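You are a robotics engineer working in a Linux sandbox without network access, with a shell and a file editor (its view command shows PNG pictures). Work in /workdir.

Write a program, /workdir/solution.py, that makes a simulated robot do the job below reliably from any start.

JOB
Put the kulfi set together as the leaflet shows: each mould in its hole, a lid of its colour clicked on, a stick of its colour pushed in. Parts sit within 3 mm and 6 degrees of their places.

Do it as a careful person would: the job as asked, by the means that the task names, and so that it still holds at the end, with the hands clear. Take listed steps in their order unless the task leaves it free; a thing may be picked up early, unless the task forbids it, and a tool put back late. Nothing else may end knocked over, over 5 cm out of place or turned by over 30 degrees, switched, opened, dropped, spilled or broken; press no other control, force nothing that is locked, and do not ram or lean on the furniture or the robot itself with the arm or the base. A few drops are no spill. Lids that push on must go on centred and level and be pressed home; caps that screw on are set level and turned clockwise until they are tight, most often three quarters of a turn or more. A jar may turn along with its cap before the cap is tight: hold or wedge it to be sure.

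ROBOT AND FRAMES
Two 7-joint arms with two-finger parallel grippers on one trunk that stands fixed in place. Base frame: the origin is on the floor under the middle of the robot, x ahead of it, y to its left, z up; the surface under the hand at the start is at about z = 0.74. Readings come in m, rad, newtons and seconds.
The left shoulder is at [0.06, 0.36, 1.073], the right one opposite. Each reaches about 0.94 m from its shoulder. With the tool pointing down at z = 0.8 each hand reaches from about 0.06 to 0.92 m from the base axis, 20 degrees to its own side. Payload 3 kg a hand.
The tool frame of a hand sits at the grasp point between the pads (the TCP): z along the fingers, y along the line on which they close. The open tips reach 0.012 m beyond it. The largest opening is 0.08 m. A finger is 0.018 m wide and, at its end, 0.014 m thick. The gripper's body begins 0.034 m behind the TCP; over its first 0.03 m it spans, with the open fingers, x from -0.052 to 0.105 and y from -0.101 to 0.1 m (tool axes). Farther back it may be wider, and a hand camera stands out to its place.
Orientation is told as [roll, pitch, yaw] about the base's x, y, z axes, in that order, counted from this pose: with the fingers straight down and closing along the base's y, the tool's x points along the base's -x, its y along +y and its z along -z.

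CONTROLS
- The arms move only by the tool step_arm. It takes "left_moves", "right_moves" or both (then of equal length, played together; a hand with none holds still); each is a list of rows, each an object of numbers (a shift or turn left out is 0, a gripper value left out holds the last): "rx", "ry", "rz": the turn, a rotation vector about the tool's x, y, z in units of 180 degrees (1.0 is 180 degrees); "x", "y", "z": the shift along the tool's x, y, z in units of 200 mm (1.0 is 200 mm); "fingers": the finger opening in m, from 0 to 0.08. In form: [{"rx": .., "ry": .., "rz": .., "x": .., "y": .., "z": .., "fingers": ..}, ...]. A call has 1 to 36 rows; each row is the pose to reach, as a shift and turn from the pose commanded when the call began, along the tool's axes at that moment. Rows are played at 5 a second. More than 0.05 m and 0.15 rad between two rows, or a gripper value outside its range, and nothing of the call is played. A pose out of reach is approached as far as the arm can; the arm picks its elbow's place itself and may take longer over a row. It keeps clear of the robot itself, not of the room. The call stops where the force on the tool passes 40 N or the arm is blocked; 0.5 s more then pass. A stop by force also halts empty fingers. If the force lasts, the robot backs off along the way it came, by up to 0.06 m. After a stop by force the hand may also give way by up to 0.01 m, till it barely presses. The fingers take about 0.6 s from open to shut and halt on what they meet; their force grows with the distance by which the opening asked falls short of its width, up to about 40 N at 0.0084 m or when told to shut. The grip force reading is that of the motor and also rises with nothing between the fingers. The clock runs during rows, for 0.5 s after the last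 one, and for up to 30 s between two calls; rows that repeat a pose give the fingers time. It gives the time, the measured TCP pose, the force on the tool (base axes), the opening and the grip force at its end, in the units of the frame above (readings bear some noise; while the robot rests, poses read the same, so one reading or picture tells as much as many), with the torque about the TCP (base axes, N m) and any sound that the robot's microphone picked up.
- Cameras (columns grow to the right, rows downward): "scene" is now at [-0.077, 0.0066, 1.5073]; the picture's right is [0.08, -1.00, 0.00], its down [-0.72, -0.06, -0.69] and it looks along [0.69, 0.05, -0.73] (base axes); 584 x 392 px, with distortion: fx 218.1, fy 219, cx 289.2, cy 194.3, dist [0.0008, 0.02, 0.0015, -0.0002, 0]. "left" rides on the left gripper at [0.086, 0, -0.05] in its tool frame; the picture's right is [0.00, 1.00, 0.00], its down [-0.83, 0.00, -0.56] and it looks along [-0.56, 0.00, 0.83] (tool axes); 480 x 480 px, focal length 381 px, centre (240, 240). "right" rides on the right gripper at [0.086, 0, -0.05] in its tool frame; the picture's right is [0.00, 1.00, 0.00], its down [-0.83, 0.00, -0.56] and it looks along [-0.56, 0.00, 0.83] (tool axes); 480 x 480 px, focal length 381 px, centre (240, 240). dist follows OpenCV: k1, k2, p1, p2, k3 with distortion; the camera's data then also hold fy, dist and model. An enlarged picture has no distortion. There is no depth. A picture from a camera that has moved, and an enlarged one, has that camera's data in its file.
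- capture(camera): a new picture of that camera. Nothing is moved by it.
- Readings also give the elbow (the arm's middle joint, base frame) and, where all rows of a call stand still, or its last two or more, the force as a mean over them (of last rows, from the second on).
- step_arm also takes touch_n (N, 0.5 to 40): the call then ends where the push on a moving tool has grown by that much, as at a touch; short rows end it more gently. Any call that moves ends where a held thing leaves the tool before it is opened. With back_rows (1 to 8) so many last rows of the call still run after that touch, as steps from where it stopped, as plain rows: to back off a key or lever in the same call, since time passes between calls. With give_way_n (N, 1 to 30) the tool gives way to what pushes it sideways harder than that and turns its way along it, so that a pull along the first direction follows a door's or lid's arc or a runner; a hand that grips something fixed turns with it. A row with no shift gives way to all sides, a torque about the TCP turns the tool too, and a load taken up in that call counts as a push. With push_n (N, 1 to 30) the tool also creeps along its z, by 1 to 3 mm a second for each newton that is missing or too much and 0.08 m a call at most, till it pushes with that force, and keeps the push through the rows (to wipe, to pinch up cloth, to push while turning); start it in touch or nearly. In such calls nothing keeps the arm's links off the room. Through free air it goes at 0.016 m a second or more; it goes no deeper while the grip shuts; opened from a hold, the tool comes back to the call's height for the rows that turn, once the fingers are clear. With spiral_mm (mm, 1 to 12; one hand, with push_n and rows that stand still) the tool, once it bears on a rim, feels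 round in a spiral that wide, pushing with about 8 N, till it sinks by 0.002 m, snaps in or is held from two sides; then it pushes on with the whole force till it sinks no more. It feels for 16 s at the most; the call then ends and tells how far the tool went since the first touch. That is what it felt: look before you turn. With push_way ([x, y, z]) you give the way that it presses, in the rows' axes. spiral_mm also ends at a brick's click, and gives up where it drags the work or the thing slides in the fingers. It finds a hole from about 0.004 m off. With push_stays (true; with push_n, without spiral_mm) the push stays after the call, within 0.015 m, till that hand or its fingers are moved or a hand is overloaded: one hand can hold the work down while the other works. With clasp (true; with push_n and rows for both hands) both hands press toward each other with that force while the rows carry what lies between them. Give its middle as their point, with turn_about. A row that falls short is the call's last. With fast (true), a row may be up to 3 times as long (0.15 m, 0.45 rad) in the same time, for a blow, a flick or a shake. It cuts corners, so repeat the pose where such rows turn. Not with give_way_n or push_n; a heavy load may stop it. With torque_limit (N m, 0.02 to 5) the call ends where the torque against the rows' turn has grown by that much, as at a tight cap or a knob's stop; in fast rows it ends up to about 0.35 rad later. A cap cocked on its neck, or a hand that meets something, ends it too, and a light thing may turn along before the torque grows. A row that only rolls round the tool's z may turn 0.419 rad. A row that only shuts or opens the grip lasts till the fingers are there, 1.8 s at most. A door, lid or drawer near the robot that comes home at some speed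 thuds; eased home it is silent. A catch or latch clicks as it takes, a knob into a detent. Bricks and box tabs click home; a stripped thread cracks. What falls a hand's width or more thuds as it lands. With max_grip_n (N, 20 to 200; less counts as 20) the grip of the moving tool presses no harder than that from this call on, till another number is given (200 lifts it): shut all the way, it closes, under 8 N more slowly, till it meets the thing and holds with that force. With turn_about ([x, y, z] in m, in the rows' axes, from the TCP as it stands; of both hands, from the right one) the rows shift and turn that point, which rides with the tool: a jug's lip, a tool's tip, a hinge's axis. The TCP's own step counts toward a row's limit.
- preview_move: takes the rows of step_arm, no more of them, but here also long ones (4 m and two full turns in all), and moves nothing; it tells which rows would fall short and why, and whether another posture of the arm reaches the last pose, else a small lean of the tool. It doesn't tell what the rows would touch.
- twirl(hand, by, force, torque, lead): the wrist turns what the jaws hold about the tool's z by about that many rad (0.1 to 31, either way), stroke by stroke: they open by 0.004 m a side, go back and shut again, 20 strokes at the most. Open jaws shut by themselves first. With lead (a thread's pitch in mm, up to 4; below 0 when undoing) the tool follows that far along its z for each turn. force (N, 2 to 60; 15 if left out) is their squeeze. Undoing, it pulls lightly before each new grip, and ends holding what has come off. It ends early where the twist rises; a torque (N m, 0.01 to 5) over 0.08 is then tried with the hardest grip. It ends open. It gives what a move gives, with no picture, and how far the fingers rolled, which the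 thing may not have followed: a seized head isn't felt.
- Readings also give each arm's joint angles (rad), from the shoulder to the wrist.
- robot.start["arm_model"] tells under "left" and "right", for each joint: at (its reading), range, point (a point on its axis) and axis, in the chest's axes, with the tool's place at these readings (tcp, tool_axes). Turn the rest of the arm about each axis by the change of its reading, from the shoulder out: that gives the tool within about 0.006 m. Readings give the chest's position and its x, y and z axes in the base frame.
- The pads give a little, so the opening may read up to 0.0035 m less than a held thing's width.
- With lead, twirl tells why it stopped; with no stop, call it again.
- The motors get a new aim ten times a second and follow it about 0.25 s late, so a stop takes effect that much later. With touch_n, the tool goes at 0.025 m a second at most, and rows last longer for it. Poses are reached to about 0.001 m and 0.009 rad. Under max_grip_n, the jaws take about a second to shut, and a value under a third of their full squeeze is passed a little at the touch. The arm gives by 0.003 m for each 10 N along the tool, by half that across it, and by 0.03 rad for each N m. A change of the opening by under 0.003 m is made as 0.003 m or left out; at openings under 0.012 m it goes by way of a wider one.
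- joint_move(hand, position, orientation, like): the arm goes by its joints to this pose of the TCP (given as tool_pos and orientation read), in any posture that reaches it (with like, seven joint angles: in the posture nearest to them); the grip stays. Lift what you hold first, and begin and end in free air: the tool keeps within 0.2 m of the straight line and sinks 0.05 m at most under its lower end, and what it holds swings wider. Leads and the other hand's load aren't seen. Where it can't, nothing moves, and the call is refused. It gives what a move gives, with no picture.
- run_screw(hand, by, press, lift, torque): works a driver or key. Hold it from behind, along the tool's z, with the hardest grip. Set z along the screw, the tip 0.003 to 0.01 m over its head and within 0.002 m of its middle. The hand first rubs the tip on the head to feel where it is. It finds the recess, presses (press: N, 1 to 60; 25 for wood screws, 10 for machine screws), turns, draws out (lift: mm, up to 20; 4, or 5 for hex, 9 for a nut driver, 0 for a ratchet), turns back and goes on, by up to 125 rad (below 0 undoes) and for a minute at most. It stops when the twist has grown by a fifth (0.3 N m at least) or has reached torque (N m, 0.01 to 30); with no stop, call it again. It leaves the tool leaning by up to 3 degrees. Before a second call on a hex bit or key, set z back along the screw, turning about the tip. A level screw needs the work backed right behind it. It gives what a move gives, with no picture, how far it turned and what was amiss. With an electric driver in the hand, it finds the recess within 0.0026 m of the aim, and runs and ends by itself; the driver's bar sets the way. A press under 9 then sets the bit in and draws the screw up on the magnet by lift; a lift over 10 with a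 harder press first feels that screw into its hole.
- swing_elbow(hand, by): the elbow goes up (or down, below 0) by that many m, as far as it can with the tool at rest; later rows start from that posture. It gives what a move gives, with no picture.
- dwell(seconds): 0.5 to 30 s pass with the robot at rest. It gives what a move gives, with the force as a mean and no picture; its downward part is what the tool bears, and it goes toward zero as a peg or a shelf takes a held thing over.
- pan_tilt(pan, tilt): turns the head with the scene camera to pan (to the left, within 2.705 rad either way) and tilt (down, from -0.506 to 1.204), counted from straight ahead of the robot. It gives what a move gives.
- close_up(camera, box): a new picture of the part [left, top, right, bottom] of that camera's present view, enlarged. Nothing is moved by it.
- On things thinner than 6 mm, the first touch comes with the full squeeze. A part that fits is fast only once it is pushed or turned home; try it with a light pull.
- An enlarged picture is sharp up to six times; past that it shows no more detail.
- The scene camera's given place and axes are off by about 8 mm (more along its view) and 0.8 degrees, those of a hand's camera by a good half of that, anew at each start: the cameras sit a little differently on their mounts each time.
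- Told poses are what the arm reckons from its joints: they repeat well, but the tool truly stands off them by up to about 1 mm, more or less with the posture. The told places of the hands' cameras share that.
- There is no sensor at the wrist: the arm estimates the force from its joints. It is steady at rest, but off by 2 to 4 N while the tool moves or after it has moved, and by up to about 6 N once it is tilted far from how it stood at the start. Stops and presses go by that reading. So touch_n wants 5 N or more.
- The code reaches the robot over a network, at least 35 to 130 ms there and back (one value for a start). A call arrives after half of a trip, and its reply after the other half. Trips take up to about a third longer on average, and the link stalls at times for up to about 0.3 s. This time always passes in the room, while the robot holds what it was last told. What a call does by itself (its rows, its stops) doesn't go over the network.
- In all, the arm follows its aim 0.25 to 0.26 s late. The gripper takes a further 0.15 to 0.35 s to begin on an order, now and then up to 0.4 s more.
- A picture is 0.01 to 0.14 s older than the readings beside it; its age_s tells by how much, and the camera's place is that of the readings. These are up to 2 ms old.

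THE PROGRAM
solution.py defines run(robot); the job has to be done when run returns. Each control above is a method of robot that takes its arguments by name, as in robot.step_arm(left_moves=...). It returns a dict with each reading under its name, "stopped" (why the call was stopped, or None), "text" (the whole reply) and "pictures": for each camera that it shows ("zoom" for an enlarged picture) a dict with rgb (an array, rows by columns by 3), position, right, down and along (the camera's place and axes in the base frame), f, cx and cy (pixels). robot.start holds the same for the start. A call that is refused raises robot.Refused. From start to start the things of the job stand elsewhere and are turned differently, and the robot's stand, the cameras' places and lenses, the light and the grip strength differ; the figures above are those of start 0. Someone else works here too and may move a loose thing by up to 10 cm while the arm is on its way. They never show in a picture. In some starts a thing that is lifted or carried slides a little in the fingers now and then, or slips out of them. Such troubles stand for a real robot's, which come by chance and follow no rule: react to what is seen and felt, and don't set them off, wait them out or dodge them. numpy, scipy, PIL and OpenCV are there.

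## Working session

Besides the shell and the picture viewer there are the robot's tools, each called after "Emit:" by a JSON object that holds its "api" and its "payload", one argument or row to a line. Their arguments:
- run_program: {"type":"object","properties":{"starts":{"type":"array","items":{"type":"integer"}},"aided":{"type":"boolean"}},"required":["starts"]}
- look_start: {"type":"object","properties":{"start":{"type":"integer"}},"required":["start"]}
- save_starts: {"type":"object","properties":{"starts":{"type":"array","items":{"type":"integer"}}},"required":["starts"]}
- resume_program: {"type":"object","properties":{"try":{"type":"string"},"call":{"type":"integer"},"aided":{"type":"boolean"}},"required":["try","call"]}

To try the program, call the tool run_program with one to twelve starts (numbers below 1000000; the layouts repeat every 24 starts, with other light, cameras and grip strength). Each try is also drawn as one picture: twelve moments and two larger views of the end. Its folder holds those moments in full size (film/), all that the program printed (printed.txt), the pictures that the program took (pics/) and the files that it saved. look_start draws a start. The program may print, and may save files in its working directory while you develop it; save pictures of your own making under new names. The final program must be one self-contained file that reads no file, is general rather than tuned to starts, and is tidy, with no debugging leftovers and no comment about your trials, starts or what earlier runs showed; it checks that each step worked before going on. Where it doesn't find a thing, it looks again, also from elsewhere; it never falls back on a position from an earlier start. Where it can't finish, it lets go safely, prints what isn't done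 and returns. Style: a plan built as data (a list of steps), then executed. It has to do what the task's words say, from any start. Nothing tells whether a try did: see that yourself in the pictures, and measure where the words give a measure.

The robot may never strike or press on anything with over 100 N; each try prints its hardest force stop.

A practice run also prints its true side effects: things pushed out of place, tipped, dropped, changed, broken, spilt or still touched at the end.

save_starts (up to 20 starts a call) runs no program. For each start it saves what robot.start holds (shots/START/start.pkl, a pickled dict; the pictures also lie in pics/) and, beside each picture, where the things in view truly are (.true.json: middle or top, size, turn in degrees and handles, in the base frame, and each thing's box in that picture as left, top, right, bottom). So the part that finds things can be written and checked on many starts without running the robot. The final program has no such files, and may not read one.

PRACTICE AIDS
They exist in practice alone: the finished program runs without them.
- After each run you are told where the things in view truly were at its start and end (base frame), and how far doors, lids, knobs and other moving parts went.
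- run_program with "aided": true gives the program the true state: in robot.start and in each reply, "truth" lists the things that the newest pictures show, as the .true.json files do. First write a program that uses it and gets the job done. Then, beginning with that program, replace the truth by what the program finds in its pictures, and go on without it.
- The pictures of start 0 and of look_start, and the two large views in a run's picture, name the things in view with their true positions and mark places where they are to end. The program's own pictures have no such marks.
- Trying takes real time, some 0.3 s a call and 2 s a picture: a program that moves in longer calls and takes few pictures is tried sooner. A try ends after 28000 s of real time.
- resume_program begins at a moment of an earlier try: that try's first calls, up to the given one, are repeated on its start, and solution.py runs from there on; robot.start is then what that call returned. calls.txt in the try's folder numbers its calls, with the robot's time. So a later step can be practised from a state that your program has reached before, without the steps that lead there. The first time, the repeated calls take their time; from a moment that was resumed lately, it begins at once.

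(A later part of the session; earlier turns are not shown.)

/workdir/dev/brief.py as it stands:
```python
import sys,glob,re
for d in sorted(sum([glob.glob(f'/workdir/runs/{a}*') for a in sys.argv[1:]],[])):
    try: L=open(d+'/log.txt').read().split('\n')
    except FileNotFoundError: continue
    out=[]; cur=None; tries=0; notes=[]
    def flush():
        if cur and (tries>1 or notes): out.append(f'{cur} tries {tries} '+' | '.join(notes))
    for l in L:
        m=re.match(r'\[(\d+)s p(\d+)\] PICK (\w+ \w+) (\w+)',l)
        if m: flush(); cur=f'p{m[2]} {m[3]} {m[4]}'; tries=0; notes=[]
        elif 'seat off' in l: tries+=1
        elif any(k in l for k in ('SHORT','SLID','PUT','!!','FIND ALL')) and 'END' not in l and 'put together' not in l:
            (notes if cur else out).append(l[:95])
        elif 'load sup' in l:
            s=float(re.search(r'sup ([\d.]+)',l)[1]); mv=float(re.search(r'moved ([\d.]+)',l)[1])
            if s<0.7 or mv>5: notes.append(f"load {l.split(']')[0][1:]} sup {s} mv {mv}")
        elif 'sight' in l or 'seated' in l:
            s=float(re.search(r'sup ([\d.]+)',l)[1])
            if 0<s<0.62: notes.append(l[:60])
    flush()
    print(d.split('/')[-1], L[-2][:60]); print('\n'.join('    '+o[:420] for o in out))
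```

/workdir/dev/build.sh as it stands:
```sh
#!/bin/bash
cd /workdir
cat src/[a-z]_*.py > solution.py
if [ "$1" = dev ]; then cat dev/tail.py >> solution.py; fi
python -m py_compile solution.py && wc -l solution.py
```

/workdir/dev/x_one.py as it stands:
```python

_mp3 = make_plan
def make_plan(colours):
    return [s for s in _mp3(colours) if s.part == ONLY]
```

```bash
cd /workdir; cat src/a_head.py src/c_arms.py
```

```text
"""Puts the kulfi set together as its leaflet shows.

The hand cameras survey the table, are calibrated on what they see, and read the
leaflet.  The stand is drawn to where both hands reach it well.  Then every mould,
lid and stick is looked at, picked, measured in the fingers, lined up with its seat,
pressed home and checked.  The steps are the list that make_plan() builds.
"""
import itertools
from dataclasses import dataclass, field, replace

import cv2
import numpy as np
from scipy.spatial.transform import Rotation

# ---------------------------------------------------------------- the things (m)

TABLE = 0.74
UP = np.array([0.0, 0.0, 1.0])
DOWN = np.diag([-1.0, 1.0, -1.0])   # a tool's axes with the fingers straight down

# Hue (degrees) and least saturation, with the table taken as grey.
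PAINTS = {"red": (3, 0.50), "yellow": (47, 0.58), "green": (123, 0.36), "blue": (219, 0.42),
          "purple": (272, 0.34), "pink": (337, 0.25), "wood": (27, 0.36)}
COLOURS = [name for name in PAINTS if name != "wood"]
LABEL = {name: i + 1 for i, name in enumerate(PAINTS)}
GREY, UNSEEN = 0, 255

# Each part is a stack of convex pieces, each piece a list of circles (radius, height).
SHAPES = {
    "mould": [[(0.0132, 0.0), (0.01375, 0.0006), (0.0216, 0.0793), (0.0212, 0.080)]],
    "lid": [[(0.0246, 0.0), (0.02493, 0.0003), (0.02493, 0.0106), (0.0241, 0.0114)],
            [(0.00785, 0.0114), (0.00785, 0.0178), (0.0076, 0.018)]],
    "stick": [[(0.0016, 0.0), (0.00287, 0.004), (0.00287, 0.058)],
              [(0.00637, 0.058), (0.00637, 0.089), (0.0055, 0.0912), (0.0034, 0.092)]],
}
HEIGHT = {"mould": 0.080, "lid": 0.018, "stick": 0.092, "stand": 0.050, "rack": 0.040}
RADIUS = {"mould": 0.021, "lid": 0.025, "stick": 0.0065}
LOOSE_FOOT = {"mould": 0.0, "lid": 0.0, "stick": 0.005}        # over the table; sticks in the rack
SEATED_FOOT = {"mould": 0.008, "lid": 0.080, "stick": 0.040}   # over the table, when home
ENTRY = {"mould": 0.042, "lid": 0.008, "stick": 0.058}         # from meeting its seat to home
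MOUTH_RADIUS, HOLLOW_RADIUS = 0.0196, 0.0215                   # of a mould, of a lid
LID_PLATE = 0.0114                                             # the height of a lid without its boss
FALLEN = 0.1                                                   # a part that leans more (rad) is not upright

RACK_HALF = np.array([0.140, 0.028])
STAND_HALF = np.array([0.108, 0.070])
BOXES = {"rack": RACK_HALF, "stand": STAND_HALF}
HOLE_RADIUS = 0.0187
HOLES = np.array([[i * 0.070, j * 0.035] for j in (1, -1) for i in (-1, 0, 1)])

# The leaflet leans back on a prop.  Its extent counts from the middle of its last panel.
LEAFLET_PITCH, LEAFLET_PANEL_Z, LEAFLET_LEAN = 0.0344, 0.043, np.radians(30)
LEAFLET_ACROSS, LEAFLET_UP = (-0.355, 0.085), (-0.05, 0.28)

WORK_AREA = (0.30, 1.06, -0.66, 0.80)   # x from, x to, y from, y to


def turn(vector):
    return Rotation.from_rotvec(vector).as_matrix()


def unit(vector):
    return vector / np.linalg.norm(vector, axis=-1, keepdims=True)


def heading(angle):
    return np.array([np.cos(angle), np.sin(angle), 0.0])


def wrap(angle):
    return (angle + np.pi) % (2 * np.pi) - np.pi


def bearing(vector):
    return np.arctan2(vector[..., 1], vector[..., 0])


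def length(vector):
    return np.linalg.norm(vector, axis=-1)


def angle_between(a, b):
    return float(np.arctan2(length(np.cross(a, b)), a @ b))


def swing(a, b):
    """The least turn that takes the direction a to b."""
    return turn(unit(np.cross(a, b) + [1e-12, 0, 0]) * angle_between(a, b))


class Trouble(Exception):
    """A step did not go as it should; it may be tried again."""


class Moved(Trouble):
    """Something is not where it was; the table has to be looked over."""


@dataclass
class Thing:
    """A part or the stand: the middle of its foot, and its axes (z is its own up)."""
    kind: str
    colour: str
    foot: np.ndarray
    axes: np.ndarray = field(default_factory=lambda: np.eye(3))
    support: float = 0.0   # share of its outline that the pictures bear out
    sunk: float = 0.0      # how much of it is hidden in a hole
    girth: float = 1.0     # the share of its width that a grip leaves it

    @property
    def key(self):
        return self.kind, self.colour

    @property
    def name(self):
        return f"{self.colour} {self.kind}"

    @property
    def axis(self):
        return self.axes[:, 2]

    @property
    def lean(self):
        return angle_between(self.axis, UP)

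    @property
    def level(self):
        """Whether it stands, on either end."""
        return np.sin(self.lean) < FALLEN

    @property
    def yaw(self):
        return float(bearing(self.axes[:, 0]))

    @property
    def middle(self):
        return self.at(HEIGHT[self.kind] / 2)

    def posed(self, middle, axis):
        return replace(self, foot=middle - axis * HEIGHT[self.kind] / 2, axes=swing(UP, axis))

    def at(self, height):
        return self.foot + self.axis * height

    def to_base(self, points):
        return self.foot + points * [self.girth, self.girth, 1] @ self.axes.T


@dataclass
class Pose:
    """A place and axes of a hand's tool."""
    at: np.ndarray
    axes: np.ndarray

    def shifted(self, by):
        return Pose(self.at + by, self.axes)

    def at_height(self, z):
        return self.shifted(UP * (z - self.at[2]))

    def to_base(self, thing):
        return replace(thing, foot=self.at + self.axes @ thing.foot, axes=self.axes @ thing.axes)

    def to_tool(self, thing):
        return replace(thing, foot=(thing.foot - self.at) @ self.axes, axes=self.axes.T @ thing.axes)

    def angles(self):
        """Its yaw, tilt and roll, as tool_axes() takes them."""
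        return Rotation.from_matrix(self.axes @ DOWN).as_euler("ZYX") * [1, -1, 1]

    def turn_to(self, other):
        return Rotation.from_matrix(self.axes.T @ other.axes).as_rotvec()


def circle(radius, z, count=60):
    angles = np.linspace(0, 2 * np.pi, count, endpoint=False)
    return np.c_[radius * np.cos(angles), radius * np.sin(angles), np.full(count, z)]


def lattice(*spans):
    """Points that fill a box."""
    axes = [np.linspace(a, b, int(np.ceil((b - a) / 0.011)) + 1) for a, b in spans]
    return np.stack(np.meshgrid(*axes, indexing="ij"), -1).reshape(-1, 3)


def pieces(thing):
    """The thing's convex pieces as clouds of points in the base frame."""
    if thing.kind == "leaflet":
        return [thing.to_base(lattice(LEAFLET_ACROSS, LEAFLET_UP, (0, 0)))]
    if thing.kind in BOXES:
        corners = itertools.product((-1, 1), (-1, 1), (0, 1))
        return [thing.to_base(np.array(list(corners)) * [*BOXES[thing.kind], HEIGHT[thing.kind]])]
    return [thing.to_base(np.vstack([circle(*c) for c in piece])) for piece in SHAPES[thing.kind]]


def heights(thing):
    """Those of its lowest and its highest point."""
    z = np.vstack(pieces(thing))[:, 2]
    return z.min(), z.max()


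def set_on_table(thing):
    return replace(thing, foot=thing.foot + UP * (TABLE - heights(thing)[0]))


def leaning(key, spot, lean):
    return set_on_table(Thing(*key, spot).posed(spot, turn([0, lean, 0]) @ UP))


def settled(part):
    """A part that is let go on the table nearly upright comes to stand."""
    return leaning(part.key, part.middle, 0) if part.lean < 0.5 else part


def blocks_of(thing):
    """The room that a thing takes, as rounded blocks: x, y, yaw, half length, half width, radius, top."""
    if thing.kind == "leaflet":
        back = np.cross(UP, thing.axes[:, 0])
        rungs = np.linspace(*LEAFLET_UP, 17)
        return [[*(thing.to_base(np.array([np.mean(LEAFLET_ACROSS), low, 0])) + 0.05 * back)[:2], thing.yaw,
                 np.ptp(LEAFLET_ACROSS) / 2, 0.05, 0, thing.foot[2] + high * thing.axes[2, 1]]
                for low, high in zip(rungs, rungs[1:])]
    top = heights(thing)[1]
    if thing.kind in BOXES:
        return [[*thing.foot[:2], thing.yaw, *BOXES[thing.kind], 0, top]]
    if thing.kind == "lid" and thing.lean < FALLEN:
        return [[*thing.middle[:2], 0, 0, 0, max(piece)[0] * thing.girth, cloud[:, 2].max()]
                for piece, cloud in zip(SHAPES["lid"], pieces(thing))]
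    half = HEIGHT[thing.kind] / 2 * np.sin(thing.lean)
    return [[*thing.middle[:2], bearing(thing.axis), half, 0, RADIUS[thing.kind] * thing.girth, top]]


def floor_over(things):
    """A height at which a hand passes over all but the leaflet."""
    tops = [heights(thing)[1] for thing in things if thing.kind != "leaflet"]
    return max(tops, default=TABLE + 0.1) + 0.02


def clearance(points, things, enough=0.03):
    """How far each point is from the things, which are taken as solid down to the table."""
    flat = points.reshape(-1, 3)
    least = np.full(len(flat), enough)
    for x, y, yaw, half_x, half_y, radius, top in (block for thing in things for block in blocks_of(thing)):
        span = half_x + half_y + radius + enough
        near = np.flatnonzero((flat[:, 2] < top + enough) & (np.abs(flat[:, 0] - x) < span)
                              & (np.abs(flat[:, 1] - y) < span))
        local = np.abs((flat[near, :2] - [x, y]) @ turn(UP * yaw)[:2, :2]) - [half_x, half_y]
        aside = (length(local.clip(0)) - radius).clip(0)
        least[near] = np.minimum(least[near], np.hypot(aside, (flat[near, 2] - top).clip(0)))
    return least.reshape(points.shape[:-1])


# ---------------------------------------------------------------- the arms

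WRIST_BACK, WRIST_ASIDE, ARM_LENGTH = 0.207, 0.088, 0.719
WRIST_RADIUS = 0.070                # of its housing, with some to spare
ROLL_RANGE = 2.865                  # of the wrist, either way from its middle
TOUCH = 7.0                         # N
MOST_CALLS = 12                     # that one move may take


def tool_axes(yaw, tilt=0.0, roll=0.0):
    """The fingers point down, tilted toward the heading `yaw`; the camera trails behind them."""
    angles = np.stack(np.broadcast_arrays(yaw, -np.asarray(tilt), roll), -1)
    turns = Rotation.from_euler("ZYX", angles.reshape(-1, 3)).as_matrix()
    return turns.reshape(*angles.shape, 3) @ DOWN


def finger_cloud(opening):
    boxes = [lattice((-0.0095, 0.0095), (0.0, 0.0145), (-0.007, 0.012)),
             lattice((-0.0105, 0.0105), (0.018, 0.018), (-0.016, -0.016)),
             lattice((-0.0105, 0.0105), (0.016, 0.026), (-0.034, -0.026))]
    finger = np.vstack(boxes) + [0, opening / 2, 0]
    return np.vstack([finger, finger * [1, -1, 1]])


BODY_CLOUD = np.vstack([
    lattice((-0.021, 0.021), (-0.102, 0.102), (-0.034, -0.034)),
    *[lattice((x, x), (-0.102, 0.102), (z, z)) for x in (-0.032, 0.032) for z in (-0.06, -0.09)],
    lattice((-0.052, -0.030), (-0.018, 0.018), (-0.044, -0.044)),
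    lattice((-0.052, -0.052), (-0.018, 0.018), (-0.086, -0.055)),
    lattice((0.032, 0.096), (-0.016, 0.016), (-0.047, -0.047)),
    lattice((0.108, 0.108), (-0.016, 0.016), (-0.088, -0.058)),
    circle(0.048, -0.11, 20), circle(0.06, -0.16, 20), circle(0.06, -0.22, 20)])


def subdivided(poses, step):
    """The straight lines through the poses in short steps, without the first pose."""
    line = []
    for start, end in zip(poses, poses[1:]):
        twist = start.turn_to(end)
        count = int(max(length(end.at - start.at) / step, length(twist) / 0.14)) + 1
        line += [Pose(start.at + (end.at - start.at) * share, start.axes @ turn(twist * share))
                 for share in np.arange(1, count + 1) / count]
    return line


class Hand:
    def __init__(self, robot, side):
        self.robot, self.side = robot, side
        self.sign = 1 if side == "left" else -1
        self.shoulder = np.array([0.06, 0.36 * self.sign, 1.073])
        self.mount = np.zeros(6)
        self.load = None   # the part that it holds, in the tool's axes
        self.grasp = None   # by which it was taken
        self.heard = ""
        self.setbacks = []   # the poses at which a step went wrong
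        self.mishaps = 0   # how many of them came with the present load
        self.bias = Pose(np.zeros(3), np.eye(3))   # from the pose that is read to that of the last picture
        self._read(robot.start)

    def _read(self, reply):
        axes = Rotation.from_euler("xyz", reply[f"{self.side}_orientation"]).as_matrix() @ DOWN
        self.reading = Pose(np.array(reply[f"{self.side}_tool_pos"], float), axes)
        self.pose = Pose(self.reading.at + self.bias.at, self.bias.axes @ axes)
        self.gap = reply[f"{self.side}_finger_gap"]
        self.joints = reply[f"{self.side}_joint angles"]

    def _play(self, rows, **options):
        return self._note(self.robot.step_arm(**{f"{self.side}_moves": rows}, **options))

    def _note(self, reply):
        self._read(reply)
        self.heard += str(reply.get("heard") or "")
        if self.load and abs(self.gap - self.grasp.width) > 0.007:
            name, self.load = self.load.name, None
            raise Moved(f"the {name} slipped out of the fingers")
        return reply["stopped"]

    @property
    def held(self):
        return self.pose.to_base(self.load)

    def look(self, scene):
        picture = self.robot.capture(camera=self.side)["pictures"][self.side]
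        view = View(picture, self.mount, self.gap, scene, self.load)
        self.pose = view.tool
        self.bias = Pose(self.pose.at - self.reading.at, self.pose.axes @ self.reading.axes.T)
        return view

    def measure_load(self, view):
        """Measures how the part sits in the fingers, also after it has slid or turned there.

        How far a slim part is from the camera shows poorly, so at first it may only slide along its axis.
        """
        held, across = self.held, self.pose.axes[:, 1]
        frame = np.array([np.cross(across, held.axis), across, held.axis]).T
        pivot = (self.pose.at - held.foot) @ held.axis
        for ahead in (0.005,) if held.kind == "lid" else (0.0, 0.005):
            slack = [ahead, 0.002, 0.005, 0.03, 0.2, 0]
            guesses = []
            for slide, angle in itertools.product((0, 0.005, 0.010), np.linspace(-0.4, 0.4, 5)):
                axes = turn(across * angle) @ held.axes
                guesses.append(replace(held, foot=held.at(pivot) - slide * UP - pivot * axes[:, 2], axes=axes))
            stayed = fit([held], [view], slack, (0.002, 0.0015, 0.001, 0.001), frame, pivot)[0]
            moved = fit(guesses, [view], slack, (0.008, 0.006, 0.003, 0.0015, 0.001), frame, pivot)
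            best = max([stayed] + moved, key=lambda guess: snugness(guess, [view]) + 0.03 * (guess is stayed))
            if best.support > SURE:
                self.load, view.held = self.pose.to_tool(best), best
                return
        raise Trouble(f"the {held.name} does not show in the fingers")

    def spare_reach(self, at, axes):
        along = axes[..., 2]
        wrist = at - WRIST_BACK * along - self.shoulder
        ahead = np.sum(wrist * along, -1)
        return ARM_LENGTH - np.hypot(ahead, length(wrist - ahead[..., None] * along) - WRIST_ASIDE)

    def wrist(self, at, axes):
        """Points along the wrist's hinge, whose housing stands out toward the other arm."""
        along = axes[..., 2]
        knuckle = at - WRIST_BACK * along
        hinge = unit(np.cross(along, unit((self.shoulder - knuckle) * [1, 1, 0]) + 0.5 * UP))
        middle = knuckle + WRIST_ASIDE * np.cross(hinge, along)
        return np.stack([middle - self.sign * inward * hinge for inward in (-0.01, 0.035, 0.08)], -2)

    def room(self, at, axes, things):
        """How far the gripper's body and the wrist are from the things and from the table."""
        body = at[..., None, :] + BODY_CLOUD @ np.swapaxes(axes, -1, -2)
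        least = [np.minimum(clearance(points, things, radius + 0.03), points[..., 2] - TABLE).min(-1) - radius
                 for points, radius in ((body, 0.002), (self.wrist(at, axes), WRIST_RADIUS))]
        return np.minimum(*least)

    def in_reach(self, pose):
        """The pose, drawn toward the shoulder as far as the arm needs."""
        while self.spare_reach(pose.at, pose.axes) < 0.012:
            pose = pose.shifted(0.005 * unit(self.shoulder - pose.at) * [1, 1, 0])
        return pose

    @property
    def winding(self):
        """How far the upper arm has turned about itself."""
        return abs(self.joints[2])

    def unwind(self):
        """Brings the elbow back over the line from the shoulder to the hand, which points down in free air."""
        swung = -self.sign * bearing(self.pose.at - self.shoulder)
        self._note(self.robot.joint_move(hand=self.side, position=self.pose.at.tolist(), orientation=[0, 0, 0],
                                         like=[swung, -0.2, 0, 2.3, 0, 1.0, swung]))

    def easy_yaw(self, at):
        """The yaw in the middle of the wrist's range."""
        return bearing(at - self.shoulder) - self.sign * np.pi / 4

    def fingers(self, opening, force=200):
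        self._play([{"fingers": opening}], max_grip_n=force)

    def follow(self, poses, step=0.045, fingers=None, **options):
        """Moves in straight lines through the poses; tells why it stopped, or None."""
        self.heard = ""
        for _ in range(MOST_CALLS):
            line = subdivided([self.pose] + poses, step)
            count = next((k for k, pose in enumerate(line[:36]) if length(self.pose.turn_to(pose)) > 2.8), 36)
            rows, poses = [], line[count:]
            for pose in line[:count]:
                values = np.r_[(pose.at - self.pose.at) @ self.pose.axes / 0.2, self.pose.turn_to(pose) / np.pi]
                rows.append(dict(zip(("x", "y", "z", "rx", "ry", "rz"), values.tolist())))
                if fingers is not None:
                    rows[-1]["fingers"] = fingers
            stopped = self._play(rows, **options)
            if stopped or not poses:
                return stopped
        return "does not follow"

    def go(self, poses, **options):
        """Follows the poses and makes sure that the last is reached."""
        goal = poses[-1]
        for _ in range(3):
            stopped = self.follow(poses, **options)
            if stopped:
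                raise Moved(f"the {self.side} hand {stopped}")
            if length(goal.at - self.pose.at) < 0.004 and length(self.pose.turn_to(goal)) < 0.015:
                return
            poses = [goal]
        if length(goal.at - self.pose.at) > 0.008:
            raise Trouble(f"the {self.side} hand fell short of its goal")

    def lower(self, goal):
        """Feels its way down to the goal, and stays just clear of what it meets there."""
        if length((goal.at - self.pose.at)[:2]) > 0.006:
            self.go([goal.at_height(self.pose.at[2])])
        if self.follow([goal], touch_n=TOUCH):
            if self.pose.at[2] - goal.at[2] > 0.003:
                raise Moved(f"the {self.side} hand met something on its way down")
            self.follow([self.pose.shifted(0.001 * UP)])

    def over(self, pose, floor):
        """The pose, raised till the hand and its load are above the floor."""
        cloud = np.vstack([finger_cloud(0.08), BODY_CLOUD, *(pieces(self.load) if self.load else [])])
        wrist = self.wrist(pose.at, pose.axes)[:, 2] - WRIST_RADIUS
        return pose.shifted(UP * max(0, floor - min(pose.at[2] + (cloud @ pose.axes[2]).min(), wrist.min())))

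    def travel(self, goal, things, fingers=None):
        """Rises above the things, goes across and comes down at the goal."""
        floor = floor_over(things)
        ends, turning = [], []
        for pose in (self.pose, goal):
            yaw, tilt, roll = pose.angles()
            at, easy = self.over(pose, floor).at, self.easy_yaw(pose.at)
            out = (at - self.shoulder) * [1, 1, 0]
            ends.append(np.r_[at, easy + wrap(yaw - easy), tilt, roll])
            turning.append(np.r_[at - unit(out) * max(0, length(out) - 0.73), ends[-1][3], 0, 0])
        for marks in (ends, [ends[0], *turning, ends[1]]):   # straight, or by where it turns freely
            line = []
            for start, end in zip(marks, marks[1:]):
                count = int(max(length(end[:3] - start[:3]) / 0.04, length(end[3:] - start[3:]) / 0.13)) + 1
                line += [self.over(Pose(mark[:3], tool_axes(*mark[3:])), floor)
                         for mark in np.linspace(start, end, count + 1)[bool(line):]]
            at, axes = np.array([pose.at for pose in line]), np.array([pose.axes for pose in line])
            ease = np.minimum(self.spare_reach(at, axes), self.room(at, axes, things))
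            if ease.min() > min(0.02, ease[0], ease[-1]) - 0.002:
                break
        self.go([line[0]] + line + [line[-1], goal], fingers=fingers)

    def placing(self, goal, axes):
        """The pose, turned little from `axes`, that brings the load to the goal."""
        axes = swing(axes @ self.load.axis, goal.axis) @ axes
        return Pose(goal.foot - axes @ self.load.foot, axes)
```

```bash
cd /workdir; (cat dev/x_one.py; echo "ONLY=('lid','yellow')") > dev/x_tmp.py; python dev/resume.py 035_start80 172 dev/x_tmp.py; grep -n "" runs/035_start80/calls.txt | sed -n 1,3p; ls runs/035_start80
```

```text
2121 solution.py
call 404
1:1 2.8 s step_arm
2:2 5.8 s step_arm
3:3 5.9 s capture
calls.txt
film
film.png
log.txt
pics
printed.txt
solution.py
things.pkl
views.pkl
```

Emit:
{"api": "resume_program", "payload": {
  "try": "035_start80",
  "call": 404,
  "aided": true
}}

```text
start 80: the program ran to its end; ended at 1038 s after 158 calls; force stops 0; side effects: none; picture: runs/051_start80/film.png
truly, at the start (base frame, m): kulfi stand middle [0.778, 0.086, 0.765], turned 54.0 degrees; red mould middle [0.772, 0.362, 0.78], turned -24.0 degrees; red stick middle [0.501, 0.101, 0.791], turned -91.0 degrees; yellow mould middle [0.515, 0.434, 0.78], turned 86.0 degrees; yellow stick middle [0.502, 0.236, 0.791], turned -91.0 degrees; green mould middle [0.67, 0.511, 0.78], turned 70.0 degrees; green stick middle [0.5, 0.056, 0.791], turned -91.0 degrees; blue mould middle [0.579, 0.069, 0.78], turned -36.0 degrees; blue stick middle [0.501, 0.146, 0.791], turned -91.0 degrees; pink mould middle [0.779, 0.279, 0.78], turned -140.0 degrees; pink stick middle [0.5, 0.011, 0.791], turned -91.0 degrees; purple mould middle [0.635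, 0.281, 0.78], turned -83.0 degrees; purple stick middle [0.502, 0.191, 0.791], turned -91.0 degrees; red lid middle [0.639, -0.183, 0.749], turned -93.0 degrees; yellow lid middle [0.849, -0.1, 0.749], turned 51.0 degrees; green lid middle [0.764, -0.244, 0.749], turned -145.0 degrees
truly, at the end (base frame, m): kulfi stand middle [0.676, 0.208, 0.765], turned 95.0 degrees; red mould middle [0.705, 0.282, 0.788], turned -44.0 degrees; red stick middle [0.501, 0.101, 0.791], turned -91.0 degrees; yellow mould middle [0.712, 0.21, 0.788], turned 56.0 degrees; yellow stick middle [0.502, 0.236, 0.791], turned -91.0 degrees; green mould middle [0.718, 0.14, 0.788], turned 30.0 degrees; green stick middle [0.5, 0.056, 0.791], turned -91.0 degrees; blue mould middle [0.636, 0.276, 0.788], turned -66.0 degrees; blue stick middle [0.501, 0.146, 0.791], turned -91.0 degrees; pink mould middle [0.641, 0.205, 0.788], turned -140.0 degrees; pink stick middle [0.5, 0.011, 0.791], turned -91.0 degrees; purple mould middle [0.647, 0.134, 0.788], turned -82.0 degrees; purple stick middle [0.502, 0.191, 0.791], turned -91.0 degrees; red lid middle [0.639, -0.183, 0.749], turned -93.0 degrees; yellow lid middle [0.712, 0.21, 0.829], turned -25.0 degrees; green lid middle [0.718, 0.14, 0.829], turned -160.0 degrees
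[1038s p61] !! END cpu 53 home 8
```

```bash
cd /workdir; cat runs/051_start80/log.txt | cut -c1-220
```

```text
[760s p12] FIND ALL
[765s p12]    unwind right [-1.045, -0.702, 0.401, 2.539, 0.265, 1.278, -0.808]
[785s p18]    seated sup 0.10 [-0.5 -0.   1.9] lean 0.7
[785s p18]    seated sup 0.95 [ 0.3  0.7 -0.3] lean 0.4
[785s p18]    seated sup 0.99 [ 0.2 -0.5  0.1] lean 0.3
[785s p18]    seated sup 0.99 [0.6 0.1 0. ] lean 0.2
[785s p18]    seated sup 0.98 [-0.4  0.4 -0.3] lean 0.3
[785s p18]    seated sup 0.99 [ 0.3  0.8 -0.2] lean 0.4
[807s p24] !! SEARCH ('lid', 'yellow') ('sup 0.96 lean 178', array([801.1,  19.9, 748.8]), 'err[-0.9  0.9 -0.2]', 180)
[807s p24]    found; weak [('pink stick', 0.67)] missing [] home 7
[807s p24] LEARNT ['red', 'yellow', 'green', 'blue', 'pink', 'purple'] [[-3.1, -1.5, -2.4, -5.1, 6.8, 5.8], [0.5, 2.5, -5.1, 2.5, -3.7, -8.2]]
[807s p24]    sup [0.92, 0.76, 0.0, 0.97, 0.95, 0.96, 0.92, 0.85, 0.86, 0.83, 0.86, 0.82, 0.67, 0.0, 0.0, 0.0, 0.0, 0.0, 0.0, 0.0, 0.96]
[807s p24] !!  SHOVE right cost 0.7 yaw 95 tilt 10 by [-13.9 161.4   0. ]
[827s p24]    unwind left [0.112, -0.752, -0.548, 2.52, -0.379, 1.314, -0.213]
[849s p24] !! fit the yellow lid: the stand had to be pushed aside
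[886s p36] FIND ALL
[906s p42]    seated sup 0.95 [ 0.9 -0.8 -0.3] lean 0.5
[906s p42]    seated sup 0.99 [-0.3  1.1 -0. ] lean 0.3
[906s p42]    seated sup 0.99 [ 0.9 -0.1 -0.1] lean 0.3
[906s p42]    seated sup 0.99 [ 0.   0.8 -0. ] lean 0.2
[906s p42]    seated sup 0.98 [-0.9 -0.6 -0.4] lean 0.4
[906s p42]    seated sup 0.99 [-0.2  0.4 -0.2] lean 0.3
[906s p42]    found; weak [] missing [] home 7
[906s p42] PICK yellow lid right cost 0.80 w 50 at [801.1  19.6 757.8] lean 178 yaw 50 tilt 30
[923s p43]    sight yellow lid sup 0.94 shift [-0.4 -1.5  0.4] err[-1.  -1.1  0.2]
[929s p44]    sight yellow lid sup 0.87 shift [0.4 0.7 0.1] err[-0.7 -0.4  0.3]
[931s p45]    sight yellow lid sup 0.93 shift [-0.2  0.   0.5] err[-0.9 -0.3  0.8]
[934s p46]    load sup 0.95 moved 0.9 foot [-4.1  0.1  2.1] axis [28.9 -0.2] err[-0.3  0.2  0.1]
[934s p46]  PUT cost 4.96 [ 602.8 -414.2  765.4] lean 92 yaw 40 tilt -57
[941s p47]    load sup 0.95 moved 0.1 foot [-4.   0.1  2.2] axis [28.8 -0.1] err[-0.6 -0.1 -0.5]
[952s p47]    stop touch 7.0 heard None z 0.7692 F [-1.2, -1.9, 2.8] gap 0.0492
[955s p48]    sight yellow lid sup 0.91 shift [-2.1  4.7 -0.4] err[-1.1 -0.3  0.9]
[955s p48] PICK yellow lid right cost 0.64 w 50 at [ 600.7 -409.5  764.9] lean 91 yaw 40 tilt 32
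[962s p49]    sight yellow lid sup 0.94 shift [ 0.  -0.1 -0.7] err[-1.2 -0.3  0.2]
[966s p50]    sight yellow lid sup 0.90 shift [-0.3 -0.2  0.3] err[-1.4 -0.6  0.5]
[969s p51]    sight yellow lid sup 0.96 shift [0.3 0.1 0.1] err[-1.1 -0.4  0.7]
[972s p52]    load sup 0.94 moved 0.2 foot [-4.8 -0.  10.6] axis [47.9  0.7] err[-0.6 -0.8  0.9]
[972s p52]  PUT cost 3.23 [ 598.3 -418.   748.4] lean 20 yaw 40 tilt -37
[978s p53]    load sup 0.94 moved 0.4 foot [-5.1  0.  10.9] axis [48.   0.6] err[-0.4 -0.  -0.2]
[989s p53]    stop touch 7.0 heard None z 0.7594 F [-1.4, -1.4, 2.9] gap 0.048
[992s p54]    sight yellow lid sup 0.94 shift [-2.2 -2.   1. ] err[-1.2 -0.   1. ]
[992s p54] PICK yellow lid right cost 0.55 w 50 at [ 593.8 -422.   741. ] lean 0 yaw 40 tilt -30
[994s p55]    sight yellow lid sup 0.94 shift [ 0.1 -0.   0.3] err[-1.2 -0.1  1.3]
[1000s p56]    sight yellow lid sup 0.95 shift [-0.1  0.2 -0.7] err[-1.2  0.1  0.6]
[1002s p57]    sight yellow lid sup 0.95 shift [ 0.1 -0.3  0.2] err[-1.2 -0.2  0.8]
[1006s p58]    load sup 0.88 moved 0.1 foot [-7.7  0.  13.8] axis [28.9  0.3] err[-0.8 -0.   0.3]
[1006s p58]  INSERT cost 0.85 [710.7 211.9 820. ] yaw -130 tilt -30
[1015s p59]    load sup 0.94 moved 0.4 foot [-7.3  0.  13.6] axis [28.4  0.1] err[-1.3 -0.2  0.6]
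[1015s p59]    seat off [ 0.4 -1.9 -1.1] 
[1023s p60]    stop touch 7.0 heard None z 0.8366 F [-3.9, -0.8, 3.8] gap 0.0478
[1023s p60]    servo hover [-0.2  0.6  0.4] end [0.5 1.2]
[1027s p60]    stop touch 26 heard snap z 0.8352 F [-3.4, -0.8, 6.6] gap 0.0478
[1029s p61]    seated sup 0.94 [-0.6 -0.4  1.4] lean 0.3
[1038s p61] !! The kulfi set is put together.
[1038s p61] !! END cpu 53 home 8
```

View /workdir/runs/051_start80/film.png

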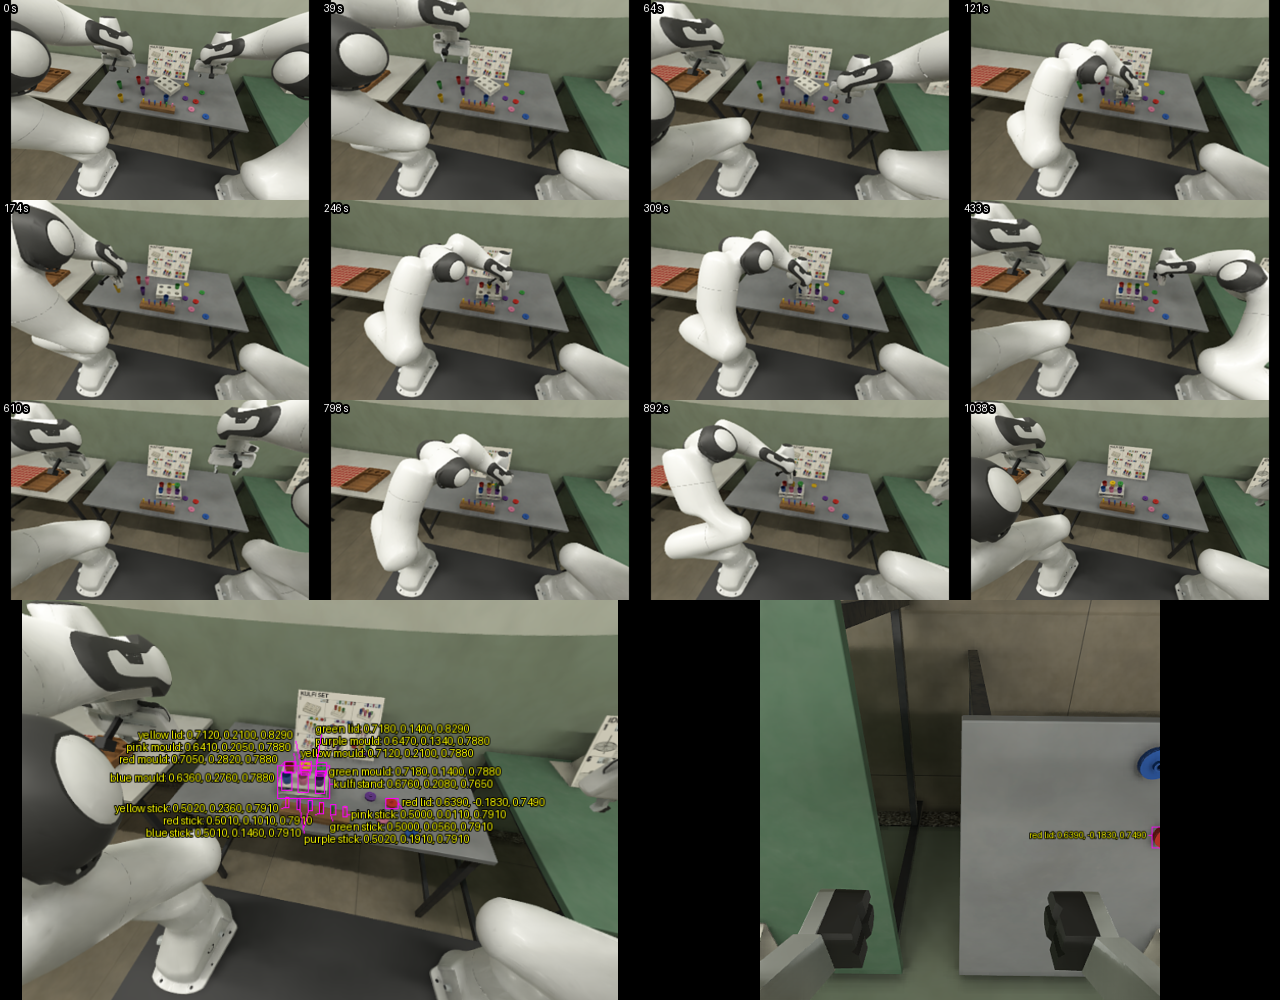

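```bash
cd /workdir; python dev/brief.py 031_start65 | cut -c1-600; (cat dev/x_one.py; echo "ONLY=('lid','blue')") > dev/x_tmp.py; python dev/resume.py 035_start80 257 dev/x_tmp.py
```

```text
031_start65 [1269s p292] !! END cpu 171 home 11
    [90s p24] FIND ALL
    p27 green lid left tries 0 [149s p31]  PUT cost 1.02 [524.2 460.  740. ] lean 0 yaw -30 tilt -5 | [155s p31] !! CHAOS drop green lid [559.5 168.1 866.7] | [157s p31] !! clear the room round the stand: the green lid slipped out of the fingers | [198s p43] FIND ALL
    p85 green lid right tries 0 [428s p89] !! CHAOS drop green lid [639.1  47.5 884.8] | [431s p89] !! fit the green lid: the green lid slipped out of the fingers | [470s p101] FIND ALL | [496s p107]    seated sup 0.10 [ 1.   1.1 -0.5] lean 0.1 | [519s p113] !! SEARCH ('lid', 'green') ('sup 0.85 lean 15', array([615.1, -21.7, 755.2]), 'err[ | [519s p113] !! fit the green lid: found no way to bring the green lid to its se
    p177 blue lid right tries 1 [847s p184] !! fit the green lid: found no way to bring the green lid to its seat | [887s p196] FIND ALL | [913s p202] !! fit the green lid: found no way to bring the green lid to its seat | [955s p214] FIND ALL | [981s p220] !! fit the green lid: found no way to bring the green lid to its seat | [1030s p232] FIND ALL | [1058s p238] !! fit the green lid: found no way to bring the green lid
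2121 solution.py
call 608
```

Emit:
{"api": "resume_program", "payload": {
  "try": "035_start80",
  "call": 608,
  "aided": true
}}

```text
start 80: the program ran to its end; ended at 1436 s after 161 calls; force stops 0; side effects: none; picture: runs/052_start80/film.png
truly, at the start (base frame, m): kulfi stand middle [0.778, 0.086, 0.765], turned 54.0 degrees; red mould middle [0.772, 0.362, 0.78], turned -24.0 degrees; red stick middle [0.501, 0.101, 0.791], turned -91.0 degrees; yellow mould middle [0.515, 0.434, 0.78], turned 86.0 degrees; yellow stick middle [0.502, 0.236, 0.791], turned -91.0 degrees; green mould middle [0.67, 0.511, 0.78], turned 70.0 degrees; green stick middle [0.5, 0.056, 0.791], turned -91.0 degrees; blue mould middle [0.579, 0.069, 0.78], turned -36.0 degrees; blue stick middle [0.501, 0.146, 0.791], turned -91.0 degrees; pink mould middle [0.779, 0.279, 0.78], turned -140.0 degrees; pink stick middle [0.5, 0.011, 0.791], turned -91.0 degrees; purple mould middle [0.635, 0.281, 0.78], turned -83.0 degrees; purple stick middle [0.502, 0.191, 0.791], turned -91.0 degrees; red lid middle [0.639, -0.183, 0.749], turned -93.0 degrees; yellow lid middle [0.849, -0.1, 0.749], turned 51.0 degrees; green lid middle [0.764, -0.244, 0.749], turned -145.0 degrees
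truly, at the end (base frame, m): kulfi stand middle [0.676, 0.207, 0.765], turned 95.0 degrees; red mould middle [0.705, 0.281, 0.788], turned -44.0 degrees; red stick middle [0.501, 0.101, 0.791], turned -91.0 degrees; yellow mould middle [0.712, 0.209, 0.788], turned 56.0 degrees; yellow stick middle [0.502, 0.236, 0.791], turned -91.0 degrees; green mould middle [0.718, 0.139, 0.788], turned 30.0 degrees; green stick middle [0.5, 0.056, 0.791], turned -91.0 degrees; blue mould middle [0.635, 0.275, 0.788], turned -65.0 degrees; blue stick middle [0.501, 0.146, 0.791], turned -91.0 degrees; pink mould middle [0.64, 0.204, 0.788], turned -140.0 degrees; pink stick middle [0.5, 0.011, 0.791], turned -91.0 degrees; purple mould middle [0.648, 0.133, 0.788], turned -80.0 degrees; purple stick middle [0.502, 0.191, 0.791], turned -91.0 degrees; red lid middle [0.705, 0.281, 0.829], turned -96.0 degrees; yellow lid middle [0.802, 0.019, 0.749], turned 136.0 degrees; green lid middle [0.718, 0.139, 0.829], turned -160.0 degrees
[1436s p63] !! END cpu 57 home 11
```

```bash
cd /workdir; grep -v "sight\|seated\|load sup" runs/052_start80/log.txt | cut -c1-200; (cat dev/x_one.py; echo "ONLY=('lid','green')") > dev/x_tmp.py; python dev/resume.py 031_start65 113 dev/x_tmp.py
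```

```text
[1138s p12] FIND ALL
[1184s p24] !! SEARCH ('lid', 'blue') ('sup 0.95 lean 180', array([558.5,  26.3, 748.6]), '', None)
[1184s p24]    found; weak [] missing [] home 10
[1184s p24] LEARNT ['red', 'yellow', 'green', 'blue', 'pink', 'purple'] [[-3.1, -1.5, -2.4, -5.1, 6.8, 5.8], [0.5, 2.5, -5.1, 2.5, -3.7, -8.2]]
[1184s p24]    sup [0.92, 0.75, 0.0, 0.85, 0.86, 0.84, 0.85, 0.85, 0.73, 0.0, 0.0, 0.0, 0.0, 0.0, 0.0, 0.0, 0.88, 0.0, 0.0, 0.0, 0.95]
[1184s p24] !!  SHOVE right cost 0.7 yaw 95 tilt 10 by [-13.8 161.4   0. ]
[1204s p24]    unwind left [0.133, -0.763, -0.565, 2.52, -0.391, 1.321, -0.201]
[1225s p24] !! fit the blue lid: the stand had to be pushed aside
[1263s p36] FIND ALL
[1283s p42]    found; weak [] missing [] home 10
[1283s p42] PICK blue lid right cost 1.83 w 50 at [558.2  26.7 757.6] lean 180 yaw -170 tilt 30
[1316s p46]  PUT cost 4.99 [ 500.4 -252.2  765.4] lean 92 yaw 60 tilt -57
[1336s p47]    stop touch 7.0 heard None z 0.7693 F [-1.1, -3.1, 1.5] gap 0.0488
[1339s p48] PICK blue lid right cost 0.64 w 50 at [ 500.8 -251.1  763.7] lean 91 yaw 60 tilt 32
[1358s p52]  PUT cost 1.86 [ 497.5 -257.3  748.4] lean 20 yaw 60 tilt -38
[1375s p53]    stop touch 7.0 heard None z 0.7554 F [-0.3, -1.2, 3.4] gap 0.0488
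[1378s p54] PICK blue lid left cost 0.00 w 50 at [ 495.7 -262.1  740.3] lean 0 yaw -100 tilt -0
[1382s p54]    unwind right [1.866, 0.782, -2.557, 2.524, 0.407, 1.328, -0.939]
[1404s p58]  INSERT cost 0.00 [634.8 274.6 820. ] yaw -40 tilt 0
[1410s p59]    seat off [-0.2  1.   0. ] 
[1418s p60]    stop touch 7.0 heard None z 0.8407 F [1.3, 2.0, 1.5] gap 0.0478
[1418s p60]    servo hover [-1.  -0.3  0.1] end [0.6 0.4]
[1419s p61]    seat off [-0.  1.  0.] 
[1427s p62]    stop touch 7.0 heard None z 0.8359 F [1.1, 2.0, 2.3] gap 0.0478
[1427s p62]    servo hover [ 0.3  0.1 -0.2] end [ 0.6 -1.1]
[1430s p62]    stop touch 26 heard snap z 0.8340 F [0.6, 1.2, 4.7] gap 0.048
[1436s p63] !! The kulfi set is put together.
[1436s p63] !! END cpu 57 home 11
2121 solution.py
call 281
```

Emit:
{"api": "resume_program", "payload": {
  "try": "031_start65",
  "call": 281,
  "aided": true
}}

```text
start 65: the program ran to its end; ended at 792 s after 140 calls; force stops 0; side effects: none; picture: runs/053_start65/film.png
truly, at the start (base frame, m): kulfi stand middle [0.773, 0.044, 0.765], turned -117.0 degrees; red mould middle [0.717, 0.449, 0.78], turned -32.0 degrees; red stick middle [0.488, -0.055, 0.791], turned -88.0 degrees; yellow mould middle [0.563, 0.299, 0.78], turned -24.0 degrees; yellow stick middle [0.484, 0.08, 0.791], turned -88.0 degrees; green mould middle [0.585, 0.092, 0.78], turned -16.0 degrees; green stick middle [0.49, -0.1, 0.791], turned -88.0 degrees; blue mould middle [0.644, 0.262, 0.78], turned -120.0 degrees; blue stick middle [0.487, -0.01, 0.791], turned -88.0 degrees; pink mould middle [0.815, 0.356, 0.78], turned 159.0 degrees; pink stick middle [0.491, -0.145, 0.791], turned -88.0 degrees; purple mould middle [0.686, 0.347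, 0.78], turned 81.0 degrees; purple stick middle [0.485, 0.035, 0.791], turned -88.0 degrees; red lid middle [0.522, -0.348, 0.749], turned -169.0 degrees; yellow lid middle [0.831, -0.396, 0.749], turned -81.0 degrees; green lid middle [0.579, -0.045, 0.749], turned -108.0 degrees
truly, at the end (base frame, m): kulfi stand middle [0.726, 0.195, 0.765], turned -98.0 degrees; red mould middle [0.77, 0.261, 0.788], turned -60.0 degrees; red stick middle [0.488, -0.055, 0.791], turned -88.0 degrees; yellow mould middle [0.761, 0.19, 0.788], turned -44.0 degrees; yellow stick middle [0.484, 0.08, 0.791], turned -88.0 degrees; green mould middle [0.751, 0.121, 0.788], turned -19.0 degrees; green stick middle [0.49, -0.1, 0.791], turned -88.0 degrees; blue mould middle [0.7, 0.27, 0.788], turned -131.0 degrees; blue stick middle [0.487, -0.01, 0.791], turned -88.0 degrees; pink mould middle [0.691, 0.199, 0.788], turned 149.0 degrees; pink stick middle [0.491, -0.145, 0.791], turned -88.0 degrees; purple mould middle [0.682, 0.129, 0.788], turned 70.0 degrees; purple stick middle [0.485, 0.035, 0.791], turned -88.0 degrees; red lid middle [0.522, -0.348, 0.749], turned -169.0 degrees; yellow lid middle [0.831, -0.396, 0.749], turned -81.0 degrees; green lid middle [0.751, 0.121, 0.829], turned 145.0 degrees
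[792s p61] !! END cpu 47 home 7
```

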